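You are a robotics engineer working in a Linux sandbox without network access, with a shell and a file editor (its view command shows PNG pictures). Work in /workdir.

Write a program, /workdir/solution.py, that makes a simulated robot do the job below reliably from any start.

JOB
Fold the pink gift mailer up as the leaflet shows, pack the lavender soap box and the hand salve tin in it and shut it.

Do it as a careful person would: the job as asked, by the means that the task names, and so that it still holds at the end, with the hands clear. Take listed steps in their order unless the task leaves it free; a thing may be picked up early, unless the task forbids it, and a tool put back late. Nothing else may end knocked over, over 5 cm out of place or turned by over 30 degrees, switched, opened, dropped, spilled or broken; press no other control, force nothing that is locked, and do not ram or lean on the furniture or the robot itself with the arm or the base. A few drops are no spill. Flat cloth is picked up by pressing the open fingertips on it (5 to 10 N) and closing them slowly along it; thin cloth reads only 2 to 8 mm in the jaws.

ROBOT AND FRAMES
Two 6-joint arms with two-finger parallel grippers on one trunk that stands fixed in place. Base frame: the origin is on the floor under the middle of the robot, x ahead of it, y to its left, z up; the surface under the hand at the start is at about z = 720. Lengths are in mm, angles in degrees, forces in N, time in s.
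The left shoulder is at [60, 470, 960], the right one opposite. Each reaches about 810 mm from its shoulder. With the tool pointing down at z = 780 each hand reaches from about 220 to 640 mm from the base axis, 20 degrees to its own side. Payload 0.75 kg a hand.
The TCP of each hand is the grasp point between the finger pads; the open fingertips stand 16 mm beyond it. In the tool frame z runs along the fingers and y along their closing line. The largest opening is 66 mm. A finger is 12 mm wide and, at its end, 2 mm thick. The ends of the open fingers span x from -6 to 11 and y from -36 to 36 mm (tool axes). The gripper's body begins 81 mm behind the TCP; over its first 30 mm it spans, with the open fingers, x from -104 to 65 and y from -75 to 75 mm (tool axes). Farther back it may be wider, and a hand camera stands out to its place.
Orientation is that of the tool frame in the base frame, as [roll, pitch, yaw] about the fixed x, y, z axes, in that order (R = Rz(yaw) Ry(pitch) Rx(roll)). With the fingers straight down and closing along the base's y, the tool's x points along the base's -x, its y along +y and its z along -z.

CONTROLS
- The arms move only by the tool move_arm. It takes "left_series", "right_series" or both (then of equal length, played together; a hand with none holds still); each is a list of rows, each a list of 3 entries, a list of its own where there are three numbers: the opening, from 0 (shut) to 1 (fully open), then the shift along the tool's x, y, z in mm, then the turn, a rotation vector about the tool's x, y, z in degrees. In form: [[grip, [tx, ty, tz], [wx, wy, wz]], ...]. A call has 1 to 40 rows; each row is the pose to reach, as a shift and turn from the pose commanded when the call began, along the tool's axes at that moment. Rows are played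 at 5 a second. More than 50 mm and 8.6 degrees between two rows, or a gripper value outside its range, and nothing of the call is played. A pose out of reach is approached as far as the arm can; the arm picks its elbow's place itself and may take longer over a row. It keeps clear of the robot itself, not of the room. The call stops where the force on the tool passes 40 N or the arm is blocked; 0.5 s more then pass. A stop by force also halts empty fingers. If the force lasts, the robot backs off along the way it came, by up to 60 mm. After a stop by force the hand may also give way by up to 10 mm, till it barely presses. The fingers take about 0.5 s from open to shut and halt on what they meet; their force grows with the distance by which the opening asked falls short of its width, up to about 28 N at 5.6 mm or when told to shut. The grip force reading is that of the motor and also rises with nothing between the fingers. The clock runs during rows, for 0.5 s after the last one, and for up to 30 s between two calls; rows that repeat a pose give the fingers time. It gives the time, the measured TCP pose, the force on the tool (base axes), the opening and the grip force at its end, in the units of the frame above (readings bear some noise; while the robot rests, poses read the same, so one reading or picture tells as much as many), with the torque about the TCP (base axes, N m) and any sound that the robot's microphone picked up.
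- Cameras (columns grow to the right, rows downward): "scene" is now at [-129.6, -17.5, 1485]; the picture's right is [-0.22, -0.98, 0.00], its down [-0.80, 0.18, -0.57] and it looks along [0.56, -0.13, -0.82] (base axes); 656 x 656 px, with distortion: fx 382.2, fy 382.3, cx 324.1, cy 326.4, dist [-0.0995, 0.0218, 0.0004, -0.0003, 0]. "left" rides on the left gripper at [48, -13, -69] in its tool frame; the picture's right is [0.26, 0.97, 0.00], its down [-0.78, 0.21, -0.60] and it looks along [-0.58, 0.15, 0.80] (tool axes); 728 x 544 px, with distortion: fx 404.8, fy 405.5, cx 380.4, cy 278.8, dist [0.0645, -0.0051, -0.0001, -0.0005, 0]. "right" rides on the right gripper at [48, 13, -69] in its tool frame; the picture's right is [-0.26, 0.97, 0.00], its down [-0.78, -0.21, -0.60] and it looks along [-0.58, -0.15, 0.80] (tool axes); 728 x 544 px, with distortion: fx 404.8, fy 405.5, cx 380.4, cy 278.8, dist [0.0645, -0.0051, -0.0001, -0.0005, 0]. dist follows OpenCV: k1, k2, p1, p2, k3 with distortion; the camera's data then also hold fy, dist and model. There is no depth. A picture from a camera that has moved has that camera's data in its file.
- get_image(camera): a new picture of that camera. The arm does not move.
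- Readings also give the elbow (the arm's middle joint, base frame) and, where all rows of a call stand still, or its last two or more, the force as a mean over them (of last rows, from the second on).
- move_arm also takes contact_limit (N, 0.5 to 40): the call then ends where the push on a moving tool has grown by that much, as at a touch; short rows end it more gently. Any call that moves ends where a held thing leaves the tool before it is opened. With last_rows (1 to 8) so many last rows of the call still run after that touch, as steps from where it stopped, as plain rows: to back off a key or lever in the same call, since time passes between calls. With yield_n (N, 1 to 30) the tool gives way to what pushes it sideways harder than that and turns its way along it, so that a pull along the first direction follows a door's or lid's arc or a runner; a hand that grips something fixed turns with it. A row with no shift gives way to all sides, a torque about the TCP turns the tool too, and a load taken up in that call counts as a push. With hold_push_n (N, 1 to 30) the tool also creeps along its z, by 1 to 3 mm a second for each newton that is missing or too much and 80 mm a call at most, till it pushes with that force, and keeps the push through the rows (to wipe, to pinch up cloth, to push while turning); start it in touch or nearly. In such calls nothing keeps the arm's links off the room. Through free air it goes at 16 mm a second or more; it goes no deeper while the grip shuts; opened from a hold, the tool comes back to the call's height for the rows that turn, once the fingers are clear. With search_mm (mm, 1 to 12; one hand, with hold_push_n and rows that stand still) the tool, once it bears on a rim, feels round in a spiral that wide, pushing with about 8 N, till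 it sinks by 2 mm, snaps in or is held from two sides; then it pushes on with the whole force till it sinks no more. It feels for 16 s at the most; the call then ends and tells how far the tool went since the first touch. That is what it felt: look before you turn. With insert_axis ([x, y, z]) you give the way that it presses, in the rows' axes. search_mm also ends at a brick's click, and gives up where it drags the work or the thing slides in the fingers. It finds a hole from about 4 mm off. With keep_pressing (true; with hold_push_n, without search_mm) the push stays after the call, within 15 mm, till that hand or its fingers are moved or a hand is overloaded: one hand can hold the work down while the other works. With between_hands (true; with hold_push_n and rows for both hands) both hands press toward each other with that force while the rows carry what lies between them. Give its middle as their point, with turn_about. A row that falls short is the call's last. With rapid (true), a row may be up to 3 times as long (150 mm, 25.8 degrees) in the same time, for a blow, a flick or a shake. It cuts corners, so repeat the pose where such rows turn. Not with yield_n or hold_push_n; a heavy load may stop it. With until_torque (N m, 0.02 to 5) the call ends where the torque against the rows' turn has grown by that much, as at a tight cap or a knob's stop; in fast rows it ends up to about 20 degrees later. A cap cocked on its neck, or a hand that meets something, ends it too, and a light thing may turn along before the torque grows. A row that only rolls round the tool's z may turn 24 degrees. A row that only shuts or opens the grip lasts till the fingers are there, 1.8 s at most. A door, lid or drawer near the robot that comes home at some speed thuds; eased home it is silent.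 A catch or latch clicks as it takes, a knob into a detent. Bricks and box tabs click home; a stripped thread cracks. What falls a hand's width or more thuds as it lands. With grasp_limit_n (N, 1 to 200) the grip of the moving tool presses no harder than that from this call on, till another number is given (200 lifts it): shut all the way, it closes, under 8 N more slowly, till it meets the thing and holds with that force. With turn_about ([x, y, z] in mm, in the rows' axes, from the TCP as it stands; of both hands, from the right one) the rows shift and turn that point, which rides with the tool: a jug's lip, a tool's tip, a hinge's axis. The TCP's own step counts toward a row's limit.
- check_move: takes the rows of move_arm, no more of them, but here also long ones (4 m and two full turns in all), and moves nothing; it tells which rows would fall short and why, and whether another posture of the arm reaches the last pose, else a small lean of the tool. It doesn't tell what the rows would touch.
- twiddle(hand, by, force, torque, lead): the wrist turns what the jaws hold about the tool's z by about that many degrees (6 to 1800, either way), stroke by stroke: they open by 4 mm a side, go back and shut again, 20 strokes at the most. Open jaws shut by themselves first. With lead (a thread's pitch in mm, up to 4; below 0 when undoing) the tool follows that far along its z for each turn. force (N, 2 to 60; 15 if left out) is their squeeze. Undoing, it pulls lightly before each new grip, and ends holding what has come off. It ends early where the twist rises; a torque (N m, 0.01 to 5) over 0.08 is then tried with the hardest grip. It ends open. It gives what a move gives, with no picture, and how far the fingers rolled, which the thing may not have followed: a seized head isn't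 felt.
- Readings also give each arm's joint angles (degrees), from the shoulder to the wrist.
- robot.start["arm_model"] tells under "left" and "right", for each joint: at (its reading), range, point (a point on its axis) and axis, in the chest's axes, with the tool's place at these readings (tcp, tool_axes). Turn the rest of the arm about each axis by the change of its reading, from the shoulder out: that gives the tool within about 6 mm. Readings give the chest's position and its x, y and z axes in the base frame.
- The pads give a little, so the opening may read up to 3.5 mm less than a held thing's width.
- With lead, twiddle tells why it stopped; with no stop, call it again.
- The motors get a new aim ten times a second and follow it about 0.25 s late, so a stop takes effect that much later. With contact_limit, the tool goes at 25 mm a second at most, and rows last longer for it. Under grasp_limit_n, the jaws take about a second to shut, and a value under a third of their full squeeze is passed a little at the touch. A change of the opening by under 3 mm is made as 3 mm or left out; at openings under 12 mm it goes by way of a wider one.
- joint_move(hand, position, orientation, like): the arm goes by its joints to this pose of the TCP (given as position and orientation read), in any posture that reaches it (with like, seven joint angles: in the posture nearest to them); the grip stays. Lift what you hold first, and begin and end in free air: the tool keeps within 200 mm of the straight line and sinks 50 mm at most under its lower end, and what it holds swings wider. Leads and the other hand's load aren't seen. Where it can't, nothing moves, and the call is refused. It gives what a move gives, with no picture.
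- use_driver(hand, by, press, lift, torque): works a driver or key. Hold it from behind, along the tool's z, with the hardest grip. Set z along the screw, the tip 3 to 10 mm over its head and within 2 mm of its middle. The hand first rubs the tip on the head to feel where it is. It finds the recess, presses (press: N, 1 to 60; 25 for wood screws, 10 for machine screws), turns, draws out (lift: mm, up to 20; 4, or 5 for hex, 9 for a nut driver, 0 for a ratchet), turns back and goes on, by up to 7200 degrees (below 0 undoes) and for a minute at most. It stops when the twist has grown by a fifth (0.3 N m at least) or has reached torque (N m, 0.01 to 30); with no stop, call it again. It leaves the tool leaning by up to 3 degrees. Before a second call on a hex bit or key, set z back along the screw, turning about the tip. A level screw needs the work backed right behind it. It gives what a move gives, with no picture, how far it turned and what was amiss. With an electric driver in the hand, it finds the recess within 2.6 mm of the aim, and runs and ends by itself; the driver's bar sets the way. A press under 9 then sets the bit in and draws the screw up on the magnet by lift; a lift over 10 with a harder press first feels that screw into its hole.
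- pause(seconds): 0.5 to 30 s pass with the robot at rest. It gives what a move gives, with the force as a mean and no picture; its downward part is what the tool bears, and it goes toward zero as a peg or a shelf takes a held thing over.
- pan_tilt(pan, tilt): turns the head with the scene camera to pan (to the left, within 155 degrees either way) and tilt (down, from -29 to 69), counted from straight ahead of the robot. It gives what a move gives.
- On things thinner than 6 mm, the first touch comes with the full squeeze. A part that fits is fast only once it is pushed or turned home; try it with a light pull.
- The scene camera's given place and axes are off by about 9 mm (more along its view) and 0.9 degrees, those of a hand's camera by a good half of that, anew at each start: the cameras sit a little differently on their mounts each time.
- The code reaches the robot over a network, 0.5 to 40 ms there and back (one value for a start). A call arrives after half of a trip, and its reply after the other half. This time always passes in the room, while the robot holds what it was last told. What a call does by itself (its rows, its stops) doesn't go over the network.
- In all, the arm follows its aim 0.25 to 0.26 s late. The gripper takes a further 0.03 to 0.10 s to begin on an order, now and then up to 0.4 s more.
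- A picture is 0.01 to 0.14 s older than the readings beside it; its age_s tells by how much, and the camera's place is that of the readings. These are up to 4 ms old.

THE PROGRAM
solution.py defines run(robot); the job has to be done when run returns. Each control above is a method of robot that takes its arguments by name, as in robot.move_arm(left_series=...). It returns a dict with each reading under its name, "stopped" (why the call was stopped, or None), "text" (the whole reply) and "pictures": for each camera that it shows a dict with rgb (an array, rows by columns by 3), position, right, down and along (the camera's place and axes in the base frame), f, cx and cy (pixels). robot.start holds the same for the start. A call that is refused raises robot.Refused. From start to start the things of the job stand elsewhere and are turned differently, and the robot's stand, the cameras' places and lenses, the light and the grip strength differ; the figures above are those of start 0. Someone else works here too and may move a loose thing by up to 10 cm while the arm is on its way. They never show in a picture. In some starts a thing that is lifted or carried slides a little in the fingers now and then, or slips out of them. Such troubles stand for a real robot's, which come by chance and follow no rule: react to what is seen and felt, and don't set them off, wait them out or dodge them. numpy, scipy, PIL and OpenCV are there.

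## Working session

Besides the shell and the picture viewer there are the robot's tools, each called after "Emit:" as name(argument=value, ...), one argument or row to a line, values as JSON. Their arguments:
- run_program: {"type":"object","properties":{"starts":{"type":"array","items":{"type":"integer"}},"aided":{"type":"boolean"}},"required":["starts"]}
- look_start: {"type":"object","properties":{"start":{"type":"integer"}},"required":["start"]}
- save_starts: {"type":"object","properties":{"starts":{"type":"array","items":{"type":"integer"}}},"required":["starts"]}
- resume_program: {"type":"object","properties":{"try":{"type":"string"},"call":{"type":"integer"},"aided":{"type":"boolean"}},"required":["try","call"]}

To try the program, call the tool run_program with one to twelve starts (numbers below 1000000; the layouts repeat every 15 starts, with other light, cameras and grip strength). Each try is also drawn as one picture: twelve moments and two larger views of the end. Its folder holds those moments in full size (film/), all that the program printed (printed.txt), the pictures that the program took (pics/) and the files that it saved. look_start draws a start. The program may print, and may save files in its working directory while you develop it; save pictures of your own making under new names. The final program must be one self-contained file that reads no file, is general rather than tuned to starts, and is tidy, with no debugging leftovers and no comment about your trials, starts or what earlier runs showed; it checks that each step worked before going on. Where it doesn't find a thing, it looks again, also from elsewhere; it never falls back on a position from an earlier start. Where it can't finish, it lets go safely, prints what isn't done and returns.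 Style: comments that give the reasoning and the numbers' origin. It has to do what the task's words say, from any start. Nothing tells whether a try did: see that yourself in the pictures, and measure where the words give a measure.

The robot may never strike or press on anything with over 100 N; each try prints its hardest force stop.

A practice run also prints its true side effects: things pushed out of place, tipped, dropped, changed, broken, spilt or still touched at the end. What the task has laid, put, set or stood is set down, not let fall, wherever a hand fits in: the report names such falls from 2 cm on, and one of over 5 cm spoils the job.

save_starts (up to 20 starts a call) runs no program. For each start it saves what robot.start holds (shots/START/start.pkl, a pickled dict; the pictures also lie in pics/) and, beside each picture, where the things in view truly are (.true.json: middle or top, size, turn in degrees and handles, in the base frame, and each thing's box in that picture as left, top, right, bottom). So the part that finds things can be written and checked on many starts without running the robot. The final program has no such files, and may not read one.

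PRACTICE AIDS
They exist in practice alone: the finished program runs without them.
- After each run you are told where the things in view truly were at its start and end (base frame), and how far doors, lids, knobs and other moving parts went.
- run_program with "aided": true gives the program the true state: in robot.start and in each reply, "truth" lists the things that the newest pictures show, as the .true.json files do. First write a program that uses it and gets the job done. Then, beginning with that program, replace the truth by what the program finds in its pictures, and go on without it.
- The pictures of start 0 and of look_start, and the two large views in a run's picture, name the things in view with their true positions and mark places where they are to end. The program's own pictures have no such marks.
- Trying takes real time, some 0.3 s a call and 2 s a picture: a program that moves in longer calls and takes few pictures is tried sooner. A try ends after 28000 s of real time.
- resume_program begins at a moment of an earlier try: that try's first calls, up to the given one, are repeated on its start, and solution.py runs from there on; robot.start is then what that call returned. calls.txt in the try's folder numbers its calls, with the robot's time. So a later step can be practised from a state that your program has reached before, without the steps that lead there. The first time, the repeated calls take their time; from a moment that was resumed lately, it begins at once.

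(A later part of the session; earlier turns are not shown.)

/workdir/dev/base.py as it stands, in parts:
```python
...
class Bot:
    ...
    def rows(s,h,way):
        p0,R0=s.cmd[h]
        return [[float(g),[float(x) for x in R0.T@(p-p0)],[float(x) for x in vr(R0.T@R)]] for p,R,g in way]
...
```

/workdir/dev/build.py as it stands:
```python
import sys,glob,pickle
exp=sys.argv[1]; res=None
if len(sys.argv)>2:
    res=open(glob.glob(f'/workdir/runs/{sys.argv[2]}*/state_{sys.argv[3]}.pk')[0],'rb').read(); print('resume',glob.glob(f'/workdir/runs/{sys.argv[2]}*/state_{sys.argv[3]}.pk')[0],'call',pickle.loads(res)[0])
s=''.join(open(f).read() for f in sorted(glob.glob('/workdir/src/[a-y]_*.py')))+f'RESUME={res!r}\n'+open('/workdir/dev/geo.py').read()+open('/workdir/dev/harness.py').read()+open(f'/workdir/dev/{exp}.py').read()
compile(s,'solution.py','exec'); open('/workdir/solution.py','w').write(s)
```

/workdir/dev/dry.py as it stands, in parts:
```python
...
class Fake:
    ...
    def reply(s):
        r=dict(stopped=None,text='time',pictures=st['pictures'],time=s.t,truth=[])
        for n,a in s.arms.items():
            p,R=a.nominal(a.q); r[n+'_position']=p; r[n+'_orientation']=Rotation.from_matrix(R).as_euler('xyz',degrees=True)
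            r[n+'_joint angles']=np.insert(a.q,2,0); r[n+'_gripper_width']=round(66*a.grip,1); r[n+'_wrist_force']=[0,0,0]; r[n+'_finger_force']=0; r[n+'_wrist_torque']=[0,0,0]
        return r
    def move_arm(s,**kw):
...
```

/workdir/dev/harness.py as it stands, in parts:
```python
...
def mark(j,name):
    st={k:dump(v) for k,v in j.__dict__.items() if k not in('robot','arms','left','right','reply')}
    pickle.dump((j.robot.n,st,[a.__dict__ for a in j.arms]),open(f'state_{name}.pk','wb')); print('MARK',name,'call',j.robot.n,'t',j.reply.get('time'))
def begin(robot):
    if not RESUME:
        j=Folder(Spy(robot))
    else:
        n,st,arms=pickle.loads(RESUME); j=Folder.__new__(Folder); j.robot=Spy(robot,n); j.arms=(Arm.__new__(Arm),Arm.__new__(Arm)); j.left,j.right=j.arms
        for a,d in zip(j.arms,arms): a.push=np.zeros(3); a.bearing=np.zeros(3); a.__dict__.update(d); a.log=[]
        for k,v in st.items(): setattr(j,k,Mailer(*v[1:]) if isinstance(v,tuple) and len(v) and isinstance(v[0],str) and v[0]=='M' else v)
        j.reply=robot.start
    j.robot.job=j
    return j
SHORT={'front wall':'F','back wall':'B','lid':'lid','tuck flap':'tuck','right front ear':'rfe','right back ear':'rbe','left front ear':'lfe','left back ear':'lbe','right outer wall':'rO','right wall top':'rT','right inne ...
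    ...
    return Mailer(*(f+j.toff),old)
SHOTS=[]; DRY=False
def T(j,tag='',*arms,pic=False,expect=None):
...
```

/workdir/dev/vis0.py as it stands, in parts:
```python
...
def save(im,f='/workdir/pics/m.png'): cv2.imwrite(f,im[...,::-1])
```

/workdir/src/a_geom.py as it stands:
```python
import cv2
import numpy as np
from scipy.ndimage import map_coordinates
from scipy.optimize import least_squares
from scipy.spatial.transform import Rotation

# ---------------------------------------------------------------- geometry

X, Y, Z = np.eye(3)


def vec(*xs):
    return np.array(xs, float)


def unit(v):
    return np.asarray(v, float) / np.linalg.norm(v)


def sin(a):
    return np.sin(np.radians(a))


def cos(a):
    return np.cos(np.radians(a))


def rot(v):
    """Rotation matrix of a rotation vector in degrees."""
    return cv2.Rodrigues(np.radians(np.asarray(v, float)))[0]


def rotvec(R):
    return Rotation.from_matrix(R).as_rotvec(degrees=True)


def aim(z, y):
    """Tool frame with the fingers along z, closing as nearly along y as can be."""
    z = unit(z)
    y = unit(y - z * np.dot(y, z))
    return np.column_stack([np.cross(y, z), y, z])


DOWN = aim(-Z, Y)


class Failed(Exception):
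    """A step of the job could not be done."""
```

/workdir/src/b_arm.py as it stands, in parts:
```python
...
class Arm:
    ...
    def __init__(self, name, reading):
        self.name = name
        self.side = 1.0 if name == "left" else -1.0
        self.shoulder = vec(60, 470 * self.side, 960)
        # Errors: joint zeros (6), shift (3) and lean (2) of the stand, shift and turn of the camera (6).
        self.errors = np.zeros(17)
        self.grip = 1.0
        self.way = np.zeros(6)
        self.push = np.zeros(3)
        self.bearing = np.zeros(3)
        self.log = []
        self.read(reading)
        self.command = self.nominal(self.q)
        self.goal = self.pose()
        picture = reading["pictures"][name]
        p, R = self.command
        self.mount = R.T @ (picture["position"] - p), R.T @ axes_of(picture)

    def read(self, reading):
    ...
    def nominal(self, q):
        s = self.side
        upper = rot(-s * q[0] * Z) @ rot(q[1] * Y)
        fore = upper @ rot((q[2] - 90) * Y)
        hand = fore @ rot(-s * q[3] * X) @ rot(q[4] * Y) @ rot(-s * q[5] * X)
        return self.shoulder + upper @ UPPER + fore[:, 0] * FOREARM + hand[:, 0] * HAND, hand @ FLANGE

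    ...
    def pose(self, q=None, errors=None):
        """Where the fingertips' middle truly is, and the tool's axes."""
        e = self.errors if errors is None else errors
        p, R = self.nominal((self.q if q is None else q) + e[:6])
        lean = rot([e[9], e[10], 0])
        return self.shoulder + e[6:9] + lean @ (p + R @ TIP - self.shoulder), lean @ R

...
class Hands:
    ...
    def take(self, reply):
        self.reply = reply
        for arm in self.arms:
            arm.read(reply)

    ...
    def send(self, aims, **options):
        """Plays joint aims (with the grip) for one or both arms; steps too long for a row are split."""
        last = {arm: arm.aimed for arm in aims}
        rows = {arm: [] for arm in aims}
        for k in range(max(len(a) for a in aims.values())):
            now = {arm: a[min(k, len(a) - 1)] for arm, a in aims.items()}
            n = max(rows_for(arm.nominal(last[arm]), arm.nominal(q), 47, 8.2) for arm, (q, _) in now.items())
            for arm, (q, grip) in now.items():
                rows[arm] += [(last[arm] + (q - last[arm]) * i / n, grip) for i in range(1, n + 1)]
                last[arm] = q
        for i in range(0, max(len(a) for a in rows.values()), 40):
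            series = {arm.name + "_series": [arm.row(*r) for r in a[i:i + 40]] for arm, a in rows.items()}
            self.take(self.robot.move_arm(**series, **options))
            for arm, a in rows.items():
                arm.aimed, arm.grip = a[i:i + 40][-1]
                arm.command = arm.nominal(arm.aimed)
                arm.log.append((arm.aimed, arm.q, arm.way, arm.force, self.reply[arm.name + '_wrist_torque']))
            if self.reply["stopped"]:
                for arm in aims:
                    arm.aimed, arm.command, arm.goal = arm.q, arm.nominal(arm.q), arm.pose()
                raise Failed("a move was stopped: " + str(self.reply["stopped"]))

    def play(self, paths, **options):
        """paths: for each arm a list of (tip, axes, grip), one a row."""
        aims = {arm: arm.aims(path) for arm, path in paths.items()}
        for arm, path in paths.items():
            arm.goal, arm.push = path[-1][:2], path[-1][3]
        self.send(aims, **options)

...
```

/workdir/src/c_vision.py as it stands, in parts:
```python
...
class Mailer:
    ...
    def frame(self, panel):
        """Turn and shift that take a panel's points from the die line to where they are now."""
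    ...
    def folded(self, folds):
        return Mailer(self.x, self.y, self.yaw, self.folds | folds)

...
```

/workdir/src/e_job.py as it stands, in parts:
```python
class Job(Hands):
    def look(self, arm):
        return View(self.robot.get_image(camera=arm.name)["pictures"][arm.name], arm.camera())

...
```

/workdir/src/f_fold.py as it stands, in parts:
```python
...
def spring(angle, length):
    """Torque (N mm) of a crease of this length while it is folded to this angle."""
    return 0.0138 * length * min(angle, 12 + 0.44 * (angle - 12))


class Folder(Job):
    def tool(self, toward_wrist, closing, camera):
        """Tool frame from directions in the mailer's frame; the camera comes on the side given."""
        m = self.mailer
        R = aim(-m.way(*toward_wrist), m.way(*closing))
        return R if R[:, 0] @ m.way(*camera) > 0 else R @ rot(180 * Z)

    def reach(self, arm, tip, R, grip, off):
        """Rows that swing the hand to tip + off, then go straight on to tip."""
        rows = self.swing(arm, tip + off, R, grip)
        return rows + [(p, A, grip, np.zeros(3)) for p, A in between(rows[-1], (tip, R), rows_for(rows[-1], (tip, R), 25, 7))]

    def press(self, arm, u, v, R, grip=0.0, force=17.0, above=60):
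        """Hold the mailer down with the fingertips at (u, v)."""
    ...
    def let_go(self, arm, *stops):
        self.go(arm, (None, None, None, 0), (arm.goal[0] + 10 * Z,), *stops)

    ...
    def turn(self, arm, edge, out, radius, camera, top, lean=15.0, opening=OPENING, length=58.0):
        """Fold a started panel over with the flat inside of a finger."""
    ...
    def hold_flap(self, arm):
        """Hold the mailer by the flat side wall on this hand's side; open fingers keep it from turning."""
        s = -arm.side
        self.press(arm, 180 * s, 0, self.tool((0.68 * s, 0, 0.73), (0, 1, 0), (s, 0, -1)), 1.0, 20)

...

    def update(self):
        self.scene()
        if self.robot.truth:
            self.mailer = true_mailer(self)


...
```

```bash
cd /workdir && cat > dev/e13.py <<'E'
def run(robot):
    j=begin(robot); self=j; arm,other=j.right,j.left
    j.update(); m=j.mailer
    j.hold_flap(other); T(j,'held',other)
    R,nail=self.nail((0,-1),12,(-1,0,0)); o=m.way(0,-1,0)
    self.play({arm:self.reach(arm,m.at(-30,-127,12)+nail,R,1.0,40*Z)})
    push=self.turn(arm,(-30,-121.9),(0,-1),62.8,(-1,0,0),60,12,length=180); T(j,'60',arm,other,expect={'front':60})
    self.go(arm,*[push(a) for a in range(68,125,8)],step=10); T(j,'124',arm,other,expect={'front':124})
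    self.go(arm,*[push(a) for a in (132,140,150)],step=10); T(j,'150',arm,other,expect={'front':150},pic=True)
    self.go(arm, push(160), push(165)); T(j,'165',arm)
    for f in (8, 14, 20):
        self.go(arm, (push(175)[0], None, None, -f * Z), (), ())
        T(self, f"pressed {f}", arm)
    self.go(arm, *[(*push(a)[:3], 0) for a in (160, 140, 120, 100, 80, 70)], (m.at(-30, -100, 140),), step=15)
    T(self, "front", arm, other, pic=True, expect={"front": 90}); j.look(arm); mark(j,'front')
E
python3 dev/build.py e13 031 nipped && python3 dev/dry.py | tail -12
```

```text
resume /workdir/runs/031_start5/state_nipped.pk call 102
   press left h 0.0 slant 0.0 -> 0.0 F [0. 0. 0.]
[106] held: | l q [ 24 37 120 83 39 -146] f+/left inner:-0 f-/left inner:-0
[109] 60: | r q [ 67 54 58 -14 63 160] f-/front:1 | l q [ 24 37 120 83 39 -146] f+/left inner:-0 f-/left inner:-0
[110] 124: | r q [ 66 56 55 -22 61 162] f-/front:0 | l q [ 24 37 120 83 39 -146] f+/left inner:-0 f-/left inner:-0
[111] 150: | r q [ 67 58 57 -29 57 167] f-/front:0 | l q [ 24 37 120 83 39 -146] f+/left inner:-0 f-/left inner:-0
[112] 165: | r q [ 66 59 55 -29 57 167]
[113] pressed 8: | r q [ 66 60 55 -29 56 167]
[114] pressed 14: | r q [ 66 60 55 -29 56 167]
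[115] pressed 20: | r q [ 66 60 55 -29 56 167]
[116] front: | r q [ 72 43 60 -14 73 162] | l q [ 24 37 120 83 39 -146] f+/left inner:-0 f-/left inner:-0
MARK front call 117 t 23.700000000000003
dry ok, time 24
```

Emit:
resume_program(
  try="runs/031_start5",
  call=102,
  aided=true,
)

```text
start 5: the program ran to its end; ended at 224 s after 15 calls; force stops 0; side effects: gift mailer left inner is still touched; picture: runs/032_start5/film.png
truly, at the start (base frame, mm): pink gift mailer middle [302.0, -43.0, 721.0], turned -125.0 degrees; lavender soap box middle [311.0, -372.0, 733.0], turned -88.0 degrees; pink gift mailer inside top [306.0, -45.0, 723.0], turned -125.0 degrees; hand salve tin middle [404.0, -375.0, 732.0], turned -92.0 degrees; pink gift mailer left outer wall middle [374.0, 59.0, 721.0], turned to -0.0 degrees (shut 90.0, open 0.0); pink gift mailer back wall middle [376.0, -95.0, 721.0], turned to -0.0 degrees (shut 90.0, open 0.0); pink gift mailer left back ear middle [442.0, 1.0, 721.0], turned to 0.0 degrees (shut 90.0, open 0.0); pink gift mailer left wall top middle [394.0, 88.0, 721.0], turned to 0.0 degrees (shut 90.0, open 0.0); pink gift mailer front wall middle [229.0, 9.0, 721.0], turned to 0.0 degrees (shut 90.0, open 0.0); pink gift mailer left front ear middle [296.0, 103.0, 721.0], turned to -0.0 degrees (shut 90.0, open 0.0); pink gift mailer left inner wall middle [414.0, 116.0, 721.0], turned to 0.0 degrees (shut 90.0, open 0.0); pink gift mailer left lid wing middle [510.0, -61.0, 721.0], turned to 0.0 degrees (shut 90.0, open 0.0); pink gift mailer lid middle [449.0, -146.0, 721.0], turned to -0.0 degrees (shut 90.0, open 0.0); pink gift mailer right outer wall middle [230.0, -145.0, 721.0], turned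 to -0.0 degrees (shut 90.0, open 0.0); pink gift mailer right back ear middle [308.0, -189.0, 721.0], turned to 0.0 degrees (shut 90.0, open 0.0); outer shower door middle [168.0, -645.0, 944.0], slid to 0.0 (shut 0.0, open 580.0)
truly, at the end (base frame, mm): pink gift mailer middle [391.0, 17.0, 722.0], turned -87.0 degrees; lavender soap box middle [311.0, -372.0, 733.0], turned -88.0 degrees; pink gift mailer inside top [395.0, 17.0, 723.0], turned -87.0 degrees; hand salve tin middle [404.0, -375.0, 732.0], turned -92.0 degrees; pink gift mailer left inner wall middle [382.0, 211.0, 721.0], turned to 0.3 degrees (shut 90.0, open 0.0); pink gift mailer left wall top middle [383.0, 177.0, 721.0], turned to -0.3 degrees (shut 90.0, open 0.0); pink gift mailer left outer wall middle [385.0, 142.0, 722.0], turned to -0.0 degrees (shut 90.0, open 0.0); pink gift mailer left front ear middle [315.0, 128.0, 751.0], turned to -22.1 degrees (shut 90.0, open 0.0); pink gift mailer left back ear middle [457.0, 137.0, 749.0], turned to -1.1 degrees (shut 90.0, open 0.0); pink gift mailer front wall middle [330.0, 15.0, 753.0], turned to 87.0 degrees (shut 90.0, open 0.0); pink gift mailer left lid wing middle [494.0, 127.0, 832.0], turned to 0.0 degrees (shut 90.0, open 0.0); pink gift mailer right front ear middle [325.0, -100.0, 751.0], turned to -22.1 degrees (shut 90.0, open 0.0); pink gift mailer back wall middle [462.0, 21.0, 750.0], turned to 66.2 degrees (shut 90.0, open 0.0); pink gift mailer lid middle [498.0, 22.0, 832.0], turned to -0.0 degrees (shut 90.0, open 0.0); pink gift mailer right outer wall middle [396.0, -108.0, 722.0], turned to 0.0 degrees (shut 90.0, open 0.0); pink gift mailer tuck flap middle [533.0, 24.0, 910.0], turned to -0.0 degrees (shut 90.0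, open 0.0)
truly, parts that move: pink gift mailer left outer wall turns from 90 (shut) to 0 (open) degrees: -0 at the start, -0.2 to 2.1 on the way, -0 at the end; pink gift mailer back wall turns from 90 (shut) to 0 (open) degrees: -0 at the start, -0 to 69.6 on the way, 66.2 at the end; pink gift mailer left back ear turns from 90 (shut) to 0 (open) degrees: 0 at the start, -1.1 to 0 on the way, -1.1 at the end; pink gift mailer left wall top turns from 90 (shut) to 0 (open) degrees: 0 at the start, -0.3 to 1.7 on the way, -0.3 at the end; pink gift mailer front wall turns from 90 (shut) to 0 (open) degrees: 0 at the start, 0 to 153.6 on the way, 87 at the end; pink gift mailer left front ear turns from 90 (shut) to 0 (open) degrees: -0 at the start, -42.6 to 0.8 on the way, -22.1 at the end; pink gift mailer left inner wall turns from 90 (shut) to 0 (open) degrees: 0 at the start, 0 to 1.4 on the way, 0.3 at the end; pink gift mailer left lid wing turns from 90 (shut) to 0 (open) degrees: 0 at the start, 0 to 0 on the way, 0 at the end
   press left h 1.1 slant 0.3 -> 0.2 F [-4.6  1.2 25.5]
[106] held: F=12 B=66 rbe=3 | off [ 0.8 -0. ] -0.0 | l miss [-0 -0 -0] F [-1 -5 26] w 66
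[109] 60: F=42 B=66 rbe=3 lO=2 lT=2 | off [0. 0.] 0.0 tilt 5 z 734.0 | r miss [ -5 -14 -3] F [ 8 -8 0] w 66 f-/front:-3 | l miss [-0 -0 -0] F [-1 -5 26] w 66 f+/left inner:-2 f-/left inner:-2
[110] 124: F=123 B=66 rbe=3 | off [0.6 0.2] -0.1 | r miss [ 1 -1 -3] F [-2 -3 2] w 33 f-/front:0 | l miss [-0 -0 -0] F [-1 -5 24] w 66 f-/left inner:1
[111] 150: F=140 B=66 rfe=-4 rbe=3 lfe=-4 | off [0.6 1. ] 0.1 | r miss [ 1 -6 5] F [ 7 -10 13] w 33 f-/front:0 | l miss [-0 -0 -0] F [-0 -3 26] w 66
[112] 165: F=144 B=66 rfe=-13 rbe=3 lfe=-13 | off [-2.1 7.8] 1.6 | r miss [-1 -3 14] F [ 16 -12 22] w 33 f-/front:0
[113] pressed 8: F=148 B=66 rfe=-23 rbe=3 lfe=-23 | off [-2.1 7.8] 1.6 | r miss [-1 -3 19] F [ 20 -12 29] w 32 f-/front:-0
[114] pressed 14: F=151 B=66 rfe=-32 rbe=3 lfe=-32 | off [-2.1 7.8] 1.6 | r miss [-1 -2 17] F [13 -8 29] w 32 f-/front:-0
[115] pressed 20: F=154 B=66 rfe=-43 rbe=3 lfe=-43 | off [-2.1 7.8] 1.6 | r miss [-1 -1 15] F [14 -8 32] w 31 f-/front:-0
[116] front: F=87 B=66 rfe=-22 rbe=3? lfe=-22 | off [-2.1 7.8] 1.6 | r miss [ 2 -1 -1] F [-4 2 -0] w 58 | l miss [-2 2 -0] F [-3 -4 28] w 66 f+/left inner:1
MARK front call 117 t 223.5
```

```bash
cd /workdir && python3 - <<'E'
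s=open('src/f_fold.py').read()
s=s.replace('''    def update(self):''','''    def poke(self, R, panel, u, v, folds, force=0.0, gap=0.0):
        """The stop at which the shut fingertips touch a panel's outer face at (u, v) when it is folded so."""
        A, t = self.mailer.folded(folds).frame(panel)
        n = A[:, 2]
        return t + A @ vec(u, v, 0) - n * (6 * abs(n @ R[:, 0]) + 2 * abs(n @ R[:, 1]) + gap), R, 0.0, force * n

    def fold_ear(self, arm, wall, top=145):
        s, e = -arm.side, 1 if wall == "back" else -1
        ear = f"{arm.name} {wall} ear"
        R = self.tool((s * sin(55), 0, cos(55)), (0, 1, 0), (s, 0, -1))
        def at(a, force=1.0, gap=0.0):
            return self.poke(R, ear, s * 128, e * 89, {ear: a}, force * spring(max(a, 0), 58) / 38, gap)
        out = self.mailer.way(s, 0, 0)
        start = at(0, 0, 36)[0]
        self.play({arm: self.reach(arm, start + 40 * out + 10 * Z, R, 0.0, 25 * Z)})
        self.go(arm, (start,), *[at(a) for a in (*range(0, top, 15), top)], step=12)
        T(self, ear, arm, expect={ear: top}, pic=True)
        self.go(arm, *[at(a, 0) for a in (125, 105, 85, 65)], (at(65)[0] + 45 * out + 20 * Z,), step=15)
        T(self, "left", arm, expect={ear: 80})
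        self.mailer = self.mailer.folded({ear: 80})

    def update(self):''')
open('src/f_fold.py','w').write(s)
E
cat > dev/e14.py <<'E'
def run(robot):
    j=begin(robot); self=j; R,L=j.right,j.left
    j.update(); m=j.mailer
    if DRY: j.mailer=m.folded({'front':87,'back':66})
    j.go(R,(m.at(150,-90,150),))
    j.fold_ear(R,'front'); j.fold_ear(R,'back')
    j.let_go(L,(L.goal[0]+m.way(-0.5,0,1)*60,))
    j.hold_flap(R); j.update()
    j.fold_ear(L,'front'); j.fold_ear(L,'back')
    j.let_go(R,(R.goal[0]+m.way(0.5,0,1)*60,))
    j.update(); T(j,'ears'); mark(j,'ears')
E
python3 dev/build.py e14 032 front && python3 dev/dry.py | tail -22
```

```text
resume /workdir/runs/032_start5/state_front.pk call 117
[122] right front ear: | r q [ 41 42 111 106 40 -148] f+/right front ear:0
[123] left: | r q [ 28 34 123 97 47 -153]
[125] right back ear: | r q [ 34 48 94 87 43 -131] f-/right back ear:0 rail/right wing:-13
[126] left: | r q [ 23 38 108 83 49 -139]
   press right h 0.0 slant 0.0 -> 0.0 F [0. 0. 0.]
[133] left front ear: | l q [ 39 40 116 106 43 -153] f-/left front ear:0
[134] left: | l q [ 25 33 127 96 49 -156]
[136] left back ear: | l q [ 32 46 99 88 44 -136] f+/left back ear:0 rail/left wing:-13
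[137] left: | l q [ 20 37 112 82 51 -142]
[139] ears:
MARK ears call 139 t 49.7
dry ok, time 50
```

```bash
cd /workdir && python3 - <<'E'
s=open('src/f_fold.py').read()
s=s.replace('''        R = self.tool((s * sin(55), 0, cos(55)), (0, 1, 0), (s, 0, -1))
        def at(a, force=1.0, gap=0.0):
''','''        def at(a, force=1.0, gap=0.0):
            b = np.interp(a, (45, 135), (0, 28 if e > 0 else 0))
            R = self.tool((s * sin(57) * cos(b), -sin(57) * sin(b), cos(57)), (s * sin(b), cos(b), 0), (s, 0, -1))
''')
s=s.replace('''        start = at(0, 0, 36)[0]
''','''        start, R = at(0, 0, 36)[:2]
''')
open('src/f_fold.py','w').write(s)
E
sed -i "s/j.fold_ear(R,'front'); j.fold_ear(R,'back')/j.fold_ear(R,'back'); j.fold_ear(R,'front')/; s/j.fold_ear(L,'front'); j.fold_ear(L,'back')/j.fold_ear(L,'back'); j.fold_ear(L,'front')/; s/m.at(150,-90,150)/m.at(220,-60,130)/" dev/e14.py
python3 dev/build.py e14 032 front && python3 dev/dry.py | tail -22
```

```text
resume /workdir/runs/032_start5/state_front.pk call 117
[122] right back ear: | r q [ 43 43 108 144 30 -162] f+/right back ear:0 f-/right back ear:0
[123] left: | r q [ 24 38 112 94 47 -144]
[125] right front ear: | r q [ 41 42 111 108 43 -151] f+/right front ear:0
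[126] left: | r q [ 27 35 123 98 49 -155]
   press right h 0.0 slant 0.0 -> 0.0 F [0. 0. 0.]
[133] left back ear: | l q [ 41 41 114 144 34 -165] f+/left back ear:0
[134] left: | l q [ 21 36 117 93 49 -148]
FAILED the left hand cannot reach [280. 180. 759.] [('run', 960), ('fold_ear', 818)]
near [  28.2   30.6  141.7  109.5   53.7 -172.4] solve [  26.9   33.4  141.2  114.4   54.6 -174.1]
```

```bash
cd /workdir && python3 - <<'E'
s=open('src/f_fold.py').read()
s=s.replace('''(0, 28 if e > 0 else 0))
            R = self.tool((s * sin(57) * cos(b), -sin(57) * sin(b), cos(57)), (s * sin(b), cos(b), 0), (s, 0, -1))''','''(0, 35 if e > 0 else -10))
            R = self.tool((s * sin(48) * cos(b), -sin(48) * sin(b), cos(48)), (s * sin(b), cos(b), 0), (-s, 0, 1))''')
open('src/f_fold.py','w').write(s)
E
python3 dev/build.py e14 032 front && python3 dev/dry.py | tail -22
```

```text
resume /workdir/runs/032_start5/state_front.pk call 117
[121] right back ear: | r q [ 47 40 107 151 15 19] f+/right back ear:0 f-/right back ear:0
[122] left: | r q [ 27 34 112 85 38 47]
[124] right front ear: | r q [ 40 42 104 81 40 48] f-/right front ear:0
[125] left: | r q [ 29 32 121 86 41 37]
   press right h 0.0 slant 0.0 -> -0.0 F [0. 0. 0.]
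[132] left back ear: | l q [ 45 38 112 152 19 15] f+/left back ear:1 f-/left back ear:0
[133] left: | l q [ 24 33 116 85 40 43]
[135] left front ear: | l q [ 38 40 109 82 41 43] f+/left front ear:-0
[136] left: | l q [ 26 31 125 86 43 33]
[138] ears:
MARK ears call 138 t 52.2
dry ok, time 52
```

Emit:
resume_program(
  try="runs/032_start5",
  call=117,
  aided=true,
)

```text
start 5: the program ran to its end; ended at 278 s after 21 calls; force stops 0; side effects: none; picture: runs/033_start5/film.png
truly, at the start (base frame, mm): pink gift mailer middle [302.0, -43.0, 721.0], turned -125.0 degrees; lavender soap box middle [311.0, -372.0, 733.0], turned -88.0 degrees; pink gift mailer inside top [306.0, -45.0, 723.0], turned -125.0 degrees; hand salve tin middle [404.0, -375.0, 732.0], turned -92.0 degrees; pink gift mailer left outer wall middle [374.0, 59.0, 721.0], turned to -0.0 degrees (shut 90.0, open 0.0); pink gift mailer back wall middle [376.0, -95.0, 721.0], turned to -0.0 degrees (shut 90.0, open 0.0); pink gift mailer left back ear middle [442.0, 1.0, 721.0], turned to 0.0 degrees (shut 90.0, open 0.0); pink gift mailer left wall top middle [394.0, 88.0, 721.0], turned to 0.0 degrees (shut 90.0, open 0.0); pink gift mailer front wall middle [229.0, 9.0, 721.0], turned to 0.0 degrees (shut 90.0, open 0.0); pink gift mailer left front ear middle [296.0, 103.0, 721.0], turned to -0.0 degrees (shut 90.0, open 0.0); pink gift mailer left inner wall middle [414.0, 116.0, 721.0], turned to 0.0 degrees (shut 90.0, open 0.0); pink gift mailer left lid wing middle [510.0, -61.0, 721.0], turned to 0.0 degrees (shut 90.0, open 0.0); pink gift mailer lid middle [449.0, -146.0, 721.0], turned to -0.0 degrees (shut 90.0, open 0.0); pink gift mailer right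 outer wall middle [230.0, -145.0, 721.0], turned to -0.0 degrees (shut 90.0, open 0.0); pink gift mailer right back ear middle [308.0, -189.0, 721.0], turned to 0.0 degrees (shut 90.0, open 0.0); outer shower door middle [168.0, -645.0, 944.0], slid to 0.0 (shut 0.0, open 580.0)
truly, at the end (base frame, mm): pink gift mailer middle [390.0, 10.0, 721.0], turned -85.0 degrees; lavender soap box middle [311.0, -372.0, 733.0], turned -88.0 degrees; pink gift mailer inside top [394.0, 10.0, 723.0], turned -85.0 degrees; hand salve tin middle [404.0, -375.0, 732.0], turned -92.0 degrees; pink gift mailer left inner wall middle [375.0, 203.0, 726.0], turned to 5.8 degrees (shut 90.0, open 0.0); pink gift mailer left wall top middle [378.0, 169.0, 722.0], turned to 2.6 degrees (shut 90.0, open 0.0); pink gift mailer right inner wall middle [406.0, -184.0, 721.0], turned to 0.2 degrees (shut 90.0, open 0.0); pink gift mailer left front ear middle [338.0, 106.0, 758.0], turned to 68.5 degrees (shut 90.0, open 0.0); pink gift mailer right wall top middle [403.0, -149.0, 722.0], turned to -0.2 degrees (shut 90.0, open 0.0); pink gift mailer left outer wall middle [381.0, 135.0, 722.0], turned to 0.0 degrees (shut 90.0, open 0.0); pink gift mailer right outer wall middle [400.0, -115.0, 722.0], turned to 0.0 degrees (shut 90.0, open 0.0); pink gift mailer left back ear middle [435.0, 124.0, 756.0], turned to 39.3 degrees (shut 90.0, open 0.0); pink gift mailer right front ear middle [354.0, -90.0, 758.0], turned to 73.9 degrees (shut 90.0, open 0.0); pink gift mailer right back ear middle [444.0, -85.0, 758.0], turned to 70.2 degrees (shut 90.0, open 0.0); pink gift mailer right lid wing middle [501.0, -87.0, 835.0], turned to 0.0 degrees (shut 90.0, open 0.0); pink gift mailer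 left lid wing middle [485.0, 123.0, 834.0], turned to -1.5 degrees (shut 90.0, open 0.0)
truly, parts that move: pink gift mailer left outer wall turns from 90 (shut) to 0 (open) degrees: -0 at the start, -0.1 to 2.1 on the way, 0 at the end; pink gift mailer back wall turns from 90 (shut) to 0 (open) degrees: -0 at the start, -0 to 69.8 on the way, 69.8 at the end; pink gift mailer left back ear turns from 90 (shut) to 0 (open) degrees: 0 at the start, -1.1 to 54.3 on the way, 39.3 at the end; pink gift mailer left wall top turns from 90 (shut) to 0 (open) degrees: 0 at the start, -0.3 to 11.1 on the way, 2.6 at the end; pink gift mailer front wall turns from 90 (shut) to 0 (open) degrees: 0 at the start, 0 to 153.6 on the way, 72.2 at the end; pink gift mailer left front ear turns from 90 (shut) to 0 (open) degrees: -0 at the start, -42.6 to 135.2 on the way, 68.5 at the end; pink gift mailer left inner wall turns from 90 (shut) to 0 (open) degrees: 0 at the start, 0 to 22.8 on the way, 5.8 at the end; pink gift mailer left lid wing turns from 90 (shut) to 0 (open) degrees: 0 at the start, -1.5 to 0 on the way, -1.5 at the end
[121] right back ear: F=87? B=55 rfe=-22 rbe=138 lfe=-22 | off [ 0.2 -0.1] 0.1 | r miss [-0 1 0] F [ 3 -2 2] w 0 f+/right back ear:-0 f-/right back ear:-0
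[122] left: F=87? B=55? rfe=-22 rbe=70 lfe=-22 | off [ 0.2 -0.1] 0.1 | r miss [ 0 -1 0] F [-2 4 -3] w 0
[124] right front ear: F=76 B=55 rfe=146 rbe=70 lfe=-22 | off [0. 0.] 0.0 | r miss [-2 -5 -0] F [2 1 1] w 0 f-/right front ear:1
[125] left: F=76? B=55? rfe=74 rbe=70 lfe=-22 | off [ 0.2 -0.1] 0.1 | r miss [-0 0 -0] F [-1 3 -2] w 0
   press right h 0.7 slant -0.0 -> -0.2 F [-1.5  1.4 21.2]
[132] left back ear: F=76? B=68 rfe=74 rbe=70 lfe=-22? lbe=54 lT=11 lI=23 | off [9. 1.] 0.9 | l miss [-39 24 -9] F [-28 -5 15] w 0 f+/left back ear:-1 d405/left inner:-0
[133] left: F=76? B=68? rfe=74 rbe=70 lfe=-22 lbe=39 lT=3 lI=6 | off [ 8.9 -2.1] 2.1 | l miss [ 1 -1 1] F [ 1 3 -3] w 0
[135] left front ear: F=72 B=70 rfe=74 rbe=70 lfe=135 lbe=39 lT=3 lI=6 | off [ 8.9 -2.1] 2.1 | l miss [ 0 -5 -2] F [-2 -1 2] w 0
[136] left: F=72? B=70? rfe=74 rbe=70 lfe=68 lbe=39 lT=3 lI=6 | off [ 8.9 -2.1] 2.1 | l miss [ 0 -1 0] F [ 2 1 -4] w 0
[138] ears: F=72? B=70? rfe=74 rbe=70 lfe=68 lbe=39 lT=3 lI=6 | off [0. 0.] 0.0
MARK ears call 138 t 278.4
```

```bash
cd /workdir && python3 - <<'E'
s=open('src/f_fold.py').read()
s=s.replace('''    def update(self):''','''    def nip(self, arm, edge, out, camera, tilt=34):
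        """Start a flat panel's crease: one fingertip stands behind the crease, the other squeezes the cut edge."""
        m = self.mailer
        o = m.way(*out, 0)
        heel = m.at(*edge, CARD) + (2.5 - OPENING) * o
        def at(lean):
            R, nail = self.nail(out, lean, camera)
            return heel - nail, R
        tip, R = at(2.6)
        self.play({arm: self.reach(arm, tip + 6 * Z, R, 1.0, 50 * Z)})
        arm.bearing = R.T @ (heel - tip)
        self.go(arm, (tip,), (None, None, None, -15 * Z), step=3)
        self.go(arm, (None, None, 0.0), (), (), grasp_limit_n=6.5)
        T(self, "nipped", arm)
        self.go(arm, *[at(a) for a in (1, 0, -2, -4, *np.arange(-8, -tilt, -6), -tilt)])
        T(self, "tilted", arm)
        self.go(arm, (None, None, 1.0), (None, None, None, 0), (at(-tilt)[0] + 8 * Z + 4 * o,),
                (at(0)[0] + 25 * Z + 6 * o, at(0)[1]), grasp_limit_n=200)
        arm.bearing = np.zeros(3)

    def hold_floor(self, arm):
        s = -arm.side
        self.press(arm, 10 * s, -14, self.tool((0.5 * s, -0.15, 0.85), (0, 1, 0), (-s, 0, 1)), above=90)

    def roll_wall(self, arm, other):
        s, m, name = -arm.side, self.mailer, arm.name
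        self.nip(arm, (224.1 * s, -8), (s, 0), (0, 1, 0), 30)
        self.go(arm, (arm.goal[0] + m.way(s, 0, 1) * 80,))
        self.hold_floor(other)
        def at(u, w, lean, front=0.0, opening=0.0, force=(0, 0)):
            """The inner fingertip at (u, w)."""
            closing = vec(s * cos(lean), 0, -sin(lean))
            R = self.tool((s * sin(lean) * cos(front), -sin(front), cos(lean) * cos(front)), closing, (0, -1, 0))
            return (m.at(s * u, 3, w) + m.way(*closing) * opening / 2, R, opening / OPENING,
                    m.R @ vec(s * force[0], 0, force[1]))
        self.play({arm: self.reach(arm, *at(232, 8, 45)[:3], 40 * Z)})
        self.go(arm, at(230, 2, 45), at(220, 2, 45, force=(-2.5, 0)), at(218, 10, 45, force=(-2.5, 0.4)), at(213, 22, 45, force=(-2, 0.4)), step=4)
        T(self, "under", arm, expect={f"{name} inner": 20, f"{name} outer": 7})
        self.go(arm, at(200, 34, 45, force=(-1, 0.5)), at(180, 50, 45, 0, 15, (-1, 0.5)), at(150, 68, 45, 5, 30, (-1, 0)), step=8)
        T(self, "rising", arm, other, expect={f"{name} inner": 15, f"{name} top": 15, f"{name} outer": 45}, pic=True)
        self.go(arm, at(130, 79, 45, 8, 40), at(108, 85, 45, 12, 45), at(90, 87, 45, 15, 45), step=8)
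        def curl(c):
            top = min(90, 0.57 * c)
            folds = {f"{name} outer": 90, f"{name} top": top, f"{name} inner": c - top}
            r, lean = np.interp(c, (48, 90, 135, 180), (22, 28, 35, 45)), np.interp(c, (48, 90, 135, 170), (45, 35, 15, 0))
            u, _, w = m.R.T @ (m.folded(folds).on(f"{name} inner", s * (163.1 + r), 0) - m.at(0, 0))
            return at(s * u, w, lean, np.interp(c, (48, 90), (18, 22)), max((94.55 - s * u) / cos(lean), np.interp(c, (48, 90), (44, 0)))), folds
        for cs in ((55, 70), (80, 90), (105, 120), (135,), (150, 165), (175,)):
            self.go(arm, *[curl(c)[0] for c in cs], step=6)
            T(self, f"curl {cs[-1]}", arm, expect=curl(cs[-1])[1], pic=cs[-1] in (90, 135, 175))
            if cs[-1] == 135:
                self.let_go(other, (other.goal[0] + 80 * Z,), (other.goal[0] + m.way(-s, 0, 0.8) * 180,))
        self.go(arm, (None, None, 0.0), (), ())
        T(self, "squeezed", arm)
        for f in (8, 16):
            self.go(arm, (None, None, None, -f * Z), (), ())
            T(self, f"down {f}", arm)
        self.go(arm, (None, None, None, 0), (None, None, 0.4), (arm.goal[0] + 90 * Z,))
        T(self, "rolled", arm)

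    def update(self):''')
open('src/f_fold.py','w').write(s)
E
cat > dev/e15.py <<'E'
def run(robot):
    j=begin(robot); self=j; R,L=j.right,j.left
    j.update(); m=j.mailer
    j.go(L,(m.at(-230,-30,130),))
    j.roll_wall(R,L); j.look(R); mark(j,'right')
E
python3 dev/build.py e15 033 ears && python3 dev/dry.py | tail -22
```

```text
resume /workdir/runs/033_start5/state_ears.pk call 138
[143] nipped: | r q [ 40 38 100 1 40 -148] f+/right inner:-2 f-/right inner:-1
[144] tilted: | r q [ 51 51 75 -23 77 -126]
   press left h 0.0 slant -8.6 -> -8.6 F [0. 0. 0.]
[151] under: | r q [ 18 39 112 72 45 -49] f+/right inner:-1
[152] rising: | r q [ 27 33 114 78 38 -46] | l q [ 53 43 97 39 13 108] f+/floor:1 f-/floor:1 rail/front:-2 rail/left front ear:1
[154] curl 70: | r q [ 44 31 113 109 14 -60] f-/right outer:-0 f+/right inner:-0
[155] curl 90: | r q [ 47 32 111 107 8 -58] f-/right front ear:1 f-/right outer:-1 f+/right inner:-1
  DRY big joint step right [  1.   0.  -2. -28.  -3.  28.] [ 48.  32. 109.  79.   5. -30.]
  DRY big joint step right [  1.   1.  -2. -48.  -0.  48.] [ 49.  33. 108.  31.   5.  17.]
  DRY big joint step right [  1.   1.  -2. -30.   3.  29.] [ 50.  34. 106.   1.   7.  47.]
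[156] curl 120: | r q [ 51 34 104 -12 11 59] f-/right front ear:-3 f-/right outer:-0 f+/right inner:-0
[157] curl 135: | r q [ 53 36 100 -23 19 68] f-/right front ear:-4 f-/right outer:0 f+/right inner:-1
[159] curl 165: | r q [ 56 41 91 -30 35 72] f-/right front ear:-9 f-/right outer:-0 f+/right inner:-0
[160] curl 175: | r q [ 57 42 91 -31 37 72] f-/right front ear:-10 f-/right outer:-0 f+/right inner:-0
[161] squeezed: | r q [ 57 42 91 -31 37 72] f-/right front ear:-8
[162] down 8: | r q [ 57 42 91 -31 37 72] f-/right front ear:-8
[163] down 16: | r q [ 57 42 91 -31 37 72] f-/right front ear:-8
[164] rolled: | r q [ 57 32 89 -25 47 65]
MARK right call 165 t 52.50000000000001
dry ok, time 53
```

```bash
cd /workdir && python3 - <<'E'
s=open('src/f_fold.py').read()
s=s.replace("(0.5 * s, -0.15, 0.85)","(0.48 * s, -0.07, 0.87)")
s=s.replace("m.at(s * u, 3, w) + m.way(*closing)","m.at(s * u, np.interp(u, (120, 200), (-20, -5)), w) + m.way(*closing)")
s=s.replace("at(150, 68, 45, 5, 30, (-1, 0))","at(150, 68, 45, 0, 30, (-1, 0))")
s=s.replace("at(130, 79, 45, 8, 40), at(108, 85, 45, 12, 45), at(90, 87, 45, 15, 45)","at(130, 79, 45, 0, 40), at(108, 85, 45, 0, 45), at(90, 87, 45, 0, 45)")
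s=s.replace("(22, 28, 35, 45)","(22, 28, 33, 39)").replace("np.interp(c, (48, 90), (18, 22))","np.interp(c, (95, 135), (0, 14))")
open('src/f_fold.py','w').write(s)
E
python3 dev/build.py e15 033 ears && python3 dev/dry.py | tail -14
```

```text
resume /workdir/runs/033_start5/state_ears.pk call 138
[151] under: | r q [ 19 38 114 73 44 -51] f+/right inner:-1
[152] rising: | r q [ 27 33 113 73 42 -41] | l q [ 51 44 93 35 21 110] f+/floor:1 f-/floor:1
[154] curl 70: | r q [ 39 34 104 62 35 -19] f-/right front ear:-4 f+/right inner:0
[155] curl 90: | r q [ 41 35 101 53 34 -9] f-/right front ear:-4 f-/right outer:-0 f+/right inner:-0
[156] curl 120: | r q [ 48 34 100 19 25 27] f-/right front ear:-5 f-/right outer:-1 f+/right inner:-1
[157] curl 135: | r q [52 35 99 -3 25 49] f-/right front ear:-6 f-/right outer:-1 f+/right inner:0
[159] curl 165: | r q [ 56 40 91 -17 39 61] f-/right front ear:-8 f-/right outer:0 f+/right inner:0
[160] curl 175: | r q [ 56 41 90 -18 42 61] f-/right front ear:-9 f-/right outer:0 f+/right inner:-0
[161] squeezed: | r q [ 56 41 90 -18 42 61] f-/right front ear:-9
[162] down 8: | r q [ 56 41 90 -18 42 61] f-/right front ear:-9
[163] down 16: | r q [ 56 41 90 -18 42 61] f-/right front ear:-9
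[164] rolled: | r q [ 56 31 87 -15 53 57]
MARK right call 165 t 52.1
dry ok, time 52
```

Emit:
resume_program(
  try="runs/033_start5",
  call=138,
  aided=true,
)

```text
start 5: the program crashed; ended at 326 s after 19 calls; force stops 0; side effects: gift mailer is still touched; gift mailer right side is still touched; gift mailer right inner is still touched; picture: runs/034_start5/film.png
truly, at the start (base frame, mm): pink gift mailer middle [302.0, -43.0, 721.0], turned -125.0 degrees; lavender soap box middle [311.0, -372.0, 733.0], turned -88.0 degrees; pink gift mailer inside top [306.0, -45.0, 723.0], turned -125.0 degrees; hand salve tin middle [404.0, -375.0, 732.0], turned -92.0 degrees; pink gift mailer left outer wall middle [374.0, 59.0, 721.0], turned to -0.0 degrees (shut 90.0, open 0.0); pink gift mailer back wall middle [376.0, -95.0, 721.0], turned to -0.0 degrees (shut 90.0, open 0.0); pink gift mailer left back ear middle [442.0, 1.0, 721.0], turned to 0.0 degrees (shut 90.0, open 0.0); pink gift mailer left wall top middle [394.0, 88.0, 721.0], turned to 0.0 degrees (shut 90.0, open 0.0); pink gift mailer front wall middle [229.0, 9.0, 721.0], turned to 0.0 degrees (shut 90.0, open 0.0); pink gift mailer left front ear middle [296.0, 103.0, 721.0], turned to -0.0 degrees (shut 90.0, open 0.0); pink gift mailer left inner wall middle [414.0, 116.0, 721.0], turned to 0.0 degrees (shut 90.0, open 0.0); pink gift mailer left lid wing middle [510.0, -61.0, 721.0], turned to 0.0 degrees (shut 90.0, open 0.0); pink gift mailer lid middle [449.0, -146.0, 721.0], turned to -0.0 degrees (shut 90.0, open 0.0); pink gift mailer right outer wall middle [230.0, -145.0, 721.0], turned to -0.0 degrees (shut 90.0, open 0.0); pink gift mailer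 right back ear middle [308.0, -189.0, 721.0], turned to 0.0 degrees (shut 90.0, open 0.0); outer shower door middle [168.0, -645.0, 944.0], slid to 0.0 (shut 0.0, open 580.0)
truly, at the end (base frame, mm): pink gift mailer middle [393.0, 14.0, 721.0], turned -85.0 degrees; lavender soap box middle [311.0, -372.0, 733.0], turned -88.0 degrees; pink gift mailer inside top [397.0, 15.0, 723.0], turned -85.0 degrees; hand salve tin middle [404.0, -375.0, 732.0], turned -92.0 degrees; pink gift mailer right wall top middle [401.0, -75.0, 788.0], turned to 7.5 degrees (shut 90.0, open 0.0); pink gift mailer right inner wall middle [399.0, -47.0, 777.0], turned to 107.9 degrees (shut 90.0, open 0.0); pink gift mailer right front ear middle [358.0, -75.0, 758.0], turned to 99.5 degrees (shut 90.0, open 0.0); pink gift mailer right outer wall middle [402.0, -77.0, 753.0], turned to 92.6 degrees (shut 90.0, open 0.0); pink gift mailer front wall middle [325.0, 8.0, 751.0], turned to 73.3 degrees (shut 90.0, open 0.0); pink gift mailer right back ear middle [450.0, -68.0, 760.0], turned to 95.6 degrees (shut 90.0, open 0.0); pink gift mailer left front ear middle [339.0, 109.0, 757.0], turned to 68.3 degrees (shut 90.0, open 0.0); pink gift mailer back wall middle [466.0, 21.0, 750.0], turned to 63.8 degrees (shut 90.0, open 0.0); pink gift mailer left outer wall middle [381.0, 139.0, 722.0], turned to 0.0 degrees (shut 90.0, open 0.0); pink gift mailer left back ear middle [440.0, 130.0, 756.0], turned to 39.2 degrees (shut 90.0, open 0.0); pink gift mailer right lid wing middle [516.0, -80.0, 830.0], turned to 0.0 degrees (shut 90.0, open 0.0); pink gift mailer left wall top middle [378.0, 174.0, 722.0], turned to 2.7 degrees (shut 90.0, open 0.0)
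truly, parts that move: pink gift mailer left outer wall turns from 90 (shut) to 0 (open) degrees: -0 at the start, -0.1 to -0 on the way, 0 at the end; pink gift mailer back wall turns from 90 (shut) to 0 (open) degrees: -0 at the start, -0 to 69.8 on the way, 63.8 at the end; pink gift mailer left back ear turns from 90 (shut) to 0 (open) degrees: 0 at the start, -1.1 to 54.3 on the way, 39.2 at the end; pink gift mailer left wall top turns from 90 (shut) to 0 (open) degrees: 0 at the start, -0.3 to 11.1 on the way, 2.7 at the end; pink gift mailer front wall turns from 90 (shut) to 0 (open) degrees: 0 at the start, 0 to 87 on the way, 73.3 at the end; pink gift mailer left front ear turns from 90 (shut) to 0 (open) degrees: -0 at the start, -22.1 to 135.2 on the way, 68.3 at the end; pink gift mailer left inner wall turns from 90 (shut) to 0 (open) degrees: 0 at the start, 0 to 22.8 on the way, 5.8 at the end; pink gift mailer left lid wing turns from 90 (shut) to 0 (open) degrees: 0 at the start, -1.5 to 0 on the way, -1.5 at the end
[143] nipped: rfe=74 rbe=70 lfe=68 lbe=39 lT=3 lI=6 | off [0. 0.] 0.0 | r miss [-1 -3 -0] F [ 2 -4 19] w 63 f-/right top:-0 f+/right inner:-1 f-/right inner:1 f+/table:-0
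[144] tilted: F=73 rfe=81 rbe=70 lfe=68 lbe=39 rT=4 rI=29 lT=3 lI=6 | off [0.1 0.1] 0.0 | r miss [-0 -3 -1] F [ 5 -4 18] w 60 f-/right front ear:-7 f-/right top:0 f+/right inner:-1 f-/right inner:1
   press left h 0.3 slant -4.2 -> -4.2 F [ 0.3  1.4 15.7]
[151] under: F=73 B=69 rfe=74 rbe=70 lfe=68 lbe=39 rT=7 rI=20 lT=3 lI=6? | off [-0.5 0.7] 0.4 | r miss [ 3 -0 1] F [ 6 -0 -0] w 0 f+/right inner:-1
[152] rising: F=73 B=69 rfe=74 rbe=70 lfe=68 lbe=39 rO=28 rT=16 rI=55 lT=3 lI=6? | off [-0.9 0.9] 0.4 | r miss [0 2 3] F [ 2 -1 -2] w 30 f+/right inner:0 | l miss [-1 0 -0] F [-2 -0 18] w 0 f+/floor:1 f-/floor:1
[154] curl 70: F=73 B=64 rfe=98 rbe=96 lfe=68 lbe=39 rO=92 rT=14 rI=49 lT=3 lI=6? | off [-0.9 0.9] 0.4 | r miss [1 4 3] F [ 3 -2 4] w 37 f+/right inner:0
[155] curl 90: F=74 B=64 rfe=107 rbe=101 lfe=68 lbe=39 rO=95 rT=17 rI=62 lT=3 lI=6? | off [-0.9 0.9] 0.4 | r miss [-0 4 4] F [ 3 -2 3] w 41 f+/right inner:-0
[156] curl 120: F=74 B=64 rfe=105 rbe=100 lfe=68 lbe=39 rO=94 rT=17 rI=92 lT=3 lI=6? | off [-0.9 0.9] 0.4 | r miss [-3 4 7] F [ 2 -0 1] w 38 f-/right outer:1 f+/right inner:-0
   MSG 157 stopped in row 3 (right hand): the held thing left the tool; the commanded pose is now the measured one
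Traceback (most recent call last):
  File "solution.py", line 1016, in run
    j.roll_wall(R,L); j.look(R); mark(j,'right')
    ~~~~~~~~~~~^^^^^
  File "solution.py", line 873, in roll_wall
    self.go(arm, *[curl(c)[0] for c in cs], step=6)
    ~~~~~~~^^^^^^^^^^^^^^^^^^^^^^^^^^^^^^^^^^^^^^^^
  File "solution.py", line 278, in go
    self.play({arm: self.path(arm, stops, step, turn)}, **options)
    ~~~~~~~~~^^^^^^^^^^^^^^^^^^^^^^^^^^^^^^^^^^^^^^^^^^^^^^^^^^^^^
  File "solution.py", line 260, in play
    self.send(aims, **options)
    ~~~~~~~~~^^^^^^^^^^^^^^^^^
  File "solution.py", line 253, in send
    raise Failed("a move was stopped: " + str(self.reply["stopped"]))
<run_path>.Failed: a move was stopped: stopped in row 3 (right hand): the held thing left the tool; the commanded pose is now the measured one
```

```bash
cd /workdir && python3 - <<'E'
s=open('src/b_arm.py').read()
a=s.index("        for i in range(0, max(len(a) for a in rows.values()), 40):"); b=s.index("    def play(")
s=s[:a]+'''        done = 0
        while done < len(rows[arm]):
            series = {arm.name + "_series": [arm.row(*r) for r in a[done:done + 40]] for arm, a in rows.items()}
            self.take(self.robot.move_arm(**series, **options))
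            why = self.reply["stopped"]
            row = re.search(r"row (\\d+)", why or "")
            done = min(done + (int(row[1]) if row else 40), len(rows[arm]))
            for arm, a in rows.items():
                arm.aimed, arm.grip = a[done - 1]
                # After a stop the robot takes the measured pose as the commanded one.
                if why:
                    arm.aimed = arm.q
                arm.command = arm.nominal(arm.aimed)
            # Card that slides out from between the fingers counts as a lost hold, but is no reason to stop.
            if why and "left the tool" not in why:
                for arm in aims:
                    arm.goal, arm.push = arm.pose(), np.zeros(3)
                raise Failed("a move was stopped: " + why)

'''+s[b:]
s=s.replace("        self.log = []\n","")
open('src/b_arm.py','w').write(s)
s=open('src/a_geom.py').read()
s=s.replace("import cv2\n","import re\n\nimport cv2\n",1)
open('src/a_geom.py','w').write(s)
s=open('dev/build.py').read()
s=s.replace("compile(s,","s+='''\n_run=run\ndef run(robot):\n    try: _run(robot)\n    except Failed as e:\n        if DRY: raise\n        import traceback; print('FAILED',e,[(x.name,x.lineno) for x in traceback.extract_tb(e.__traceback__)][1:-2]); mark(JOB[0],'crash')\n'''\ncompile(s,")
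open('dev/build.py','w').write(s)
s=open('dev/harness.py').read()
s=s.replace("    j.robot.job=j\n","    j.robot.job=j; JOB.append(j)\n").replace("SHOTS=[];","JOB=[]; SHOTS=[];")
open('dev/harness.py','w').write(s)
E
python3 -c "
from PIL import Image
im=Image.open('/workdir/runs/034_start5/film.png'); print(im.size); im.crop((0,600,1280,1000)).save('/workdir/pics/a.png')"; ls runs/034_start5/film runs/034_start5/pics | head -40
```

```text
(1280, 1000)
runs/034_start5/film:
00_224s.png
01_236s.png
02_236s.png
03_252s.png
04_268s.png
05_278s.png
06_278s.png
07_278s.png
08_295s.png
09_312s.png
10_312s.png
11_326s.png

runs/034_start5/pics:
175_scene.json
175_scene.png
176_scene.json
176_scene.png
```

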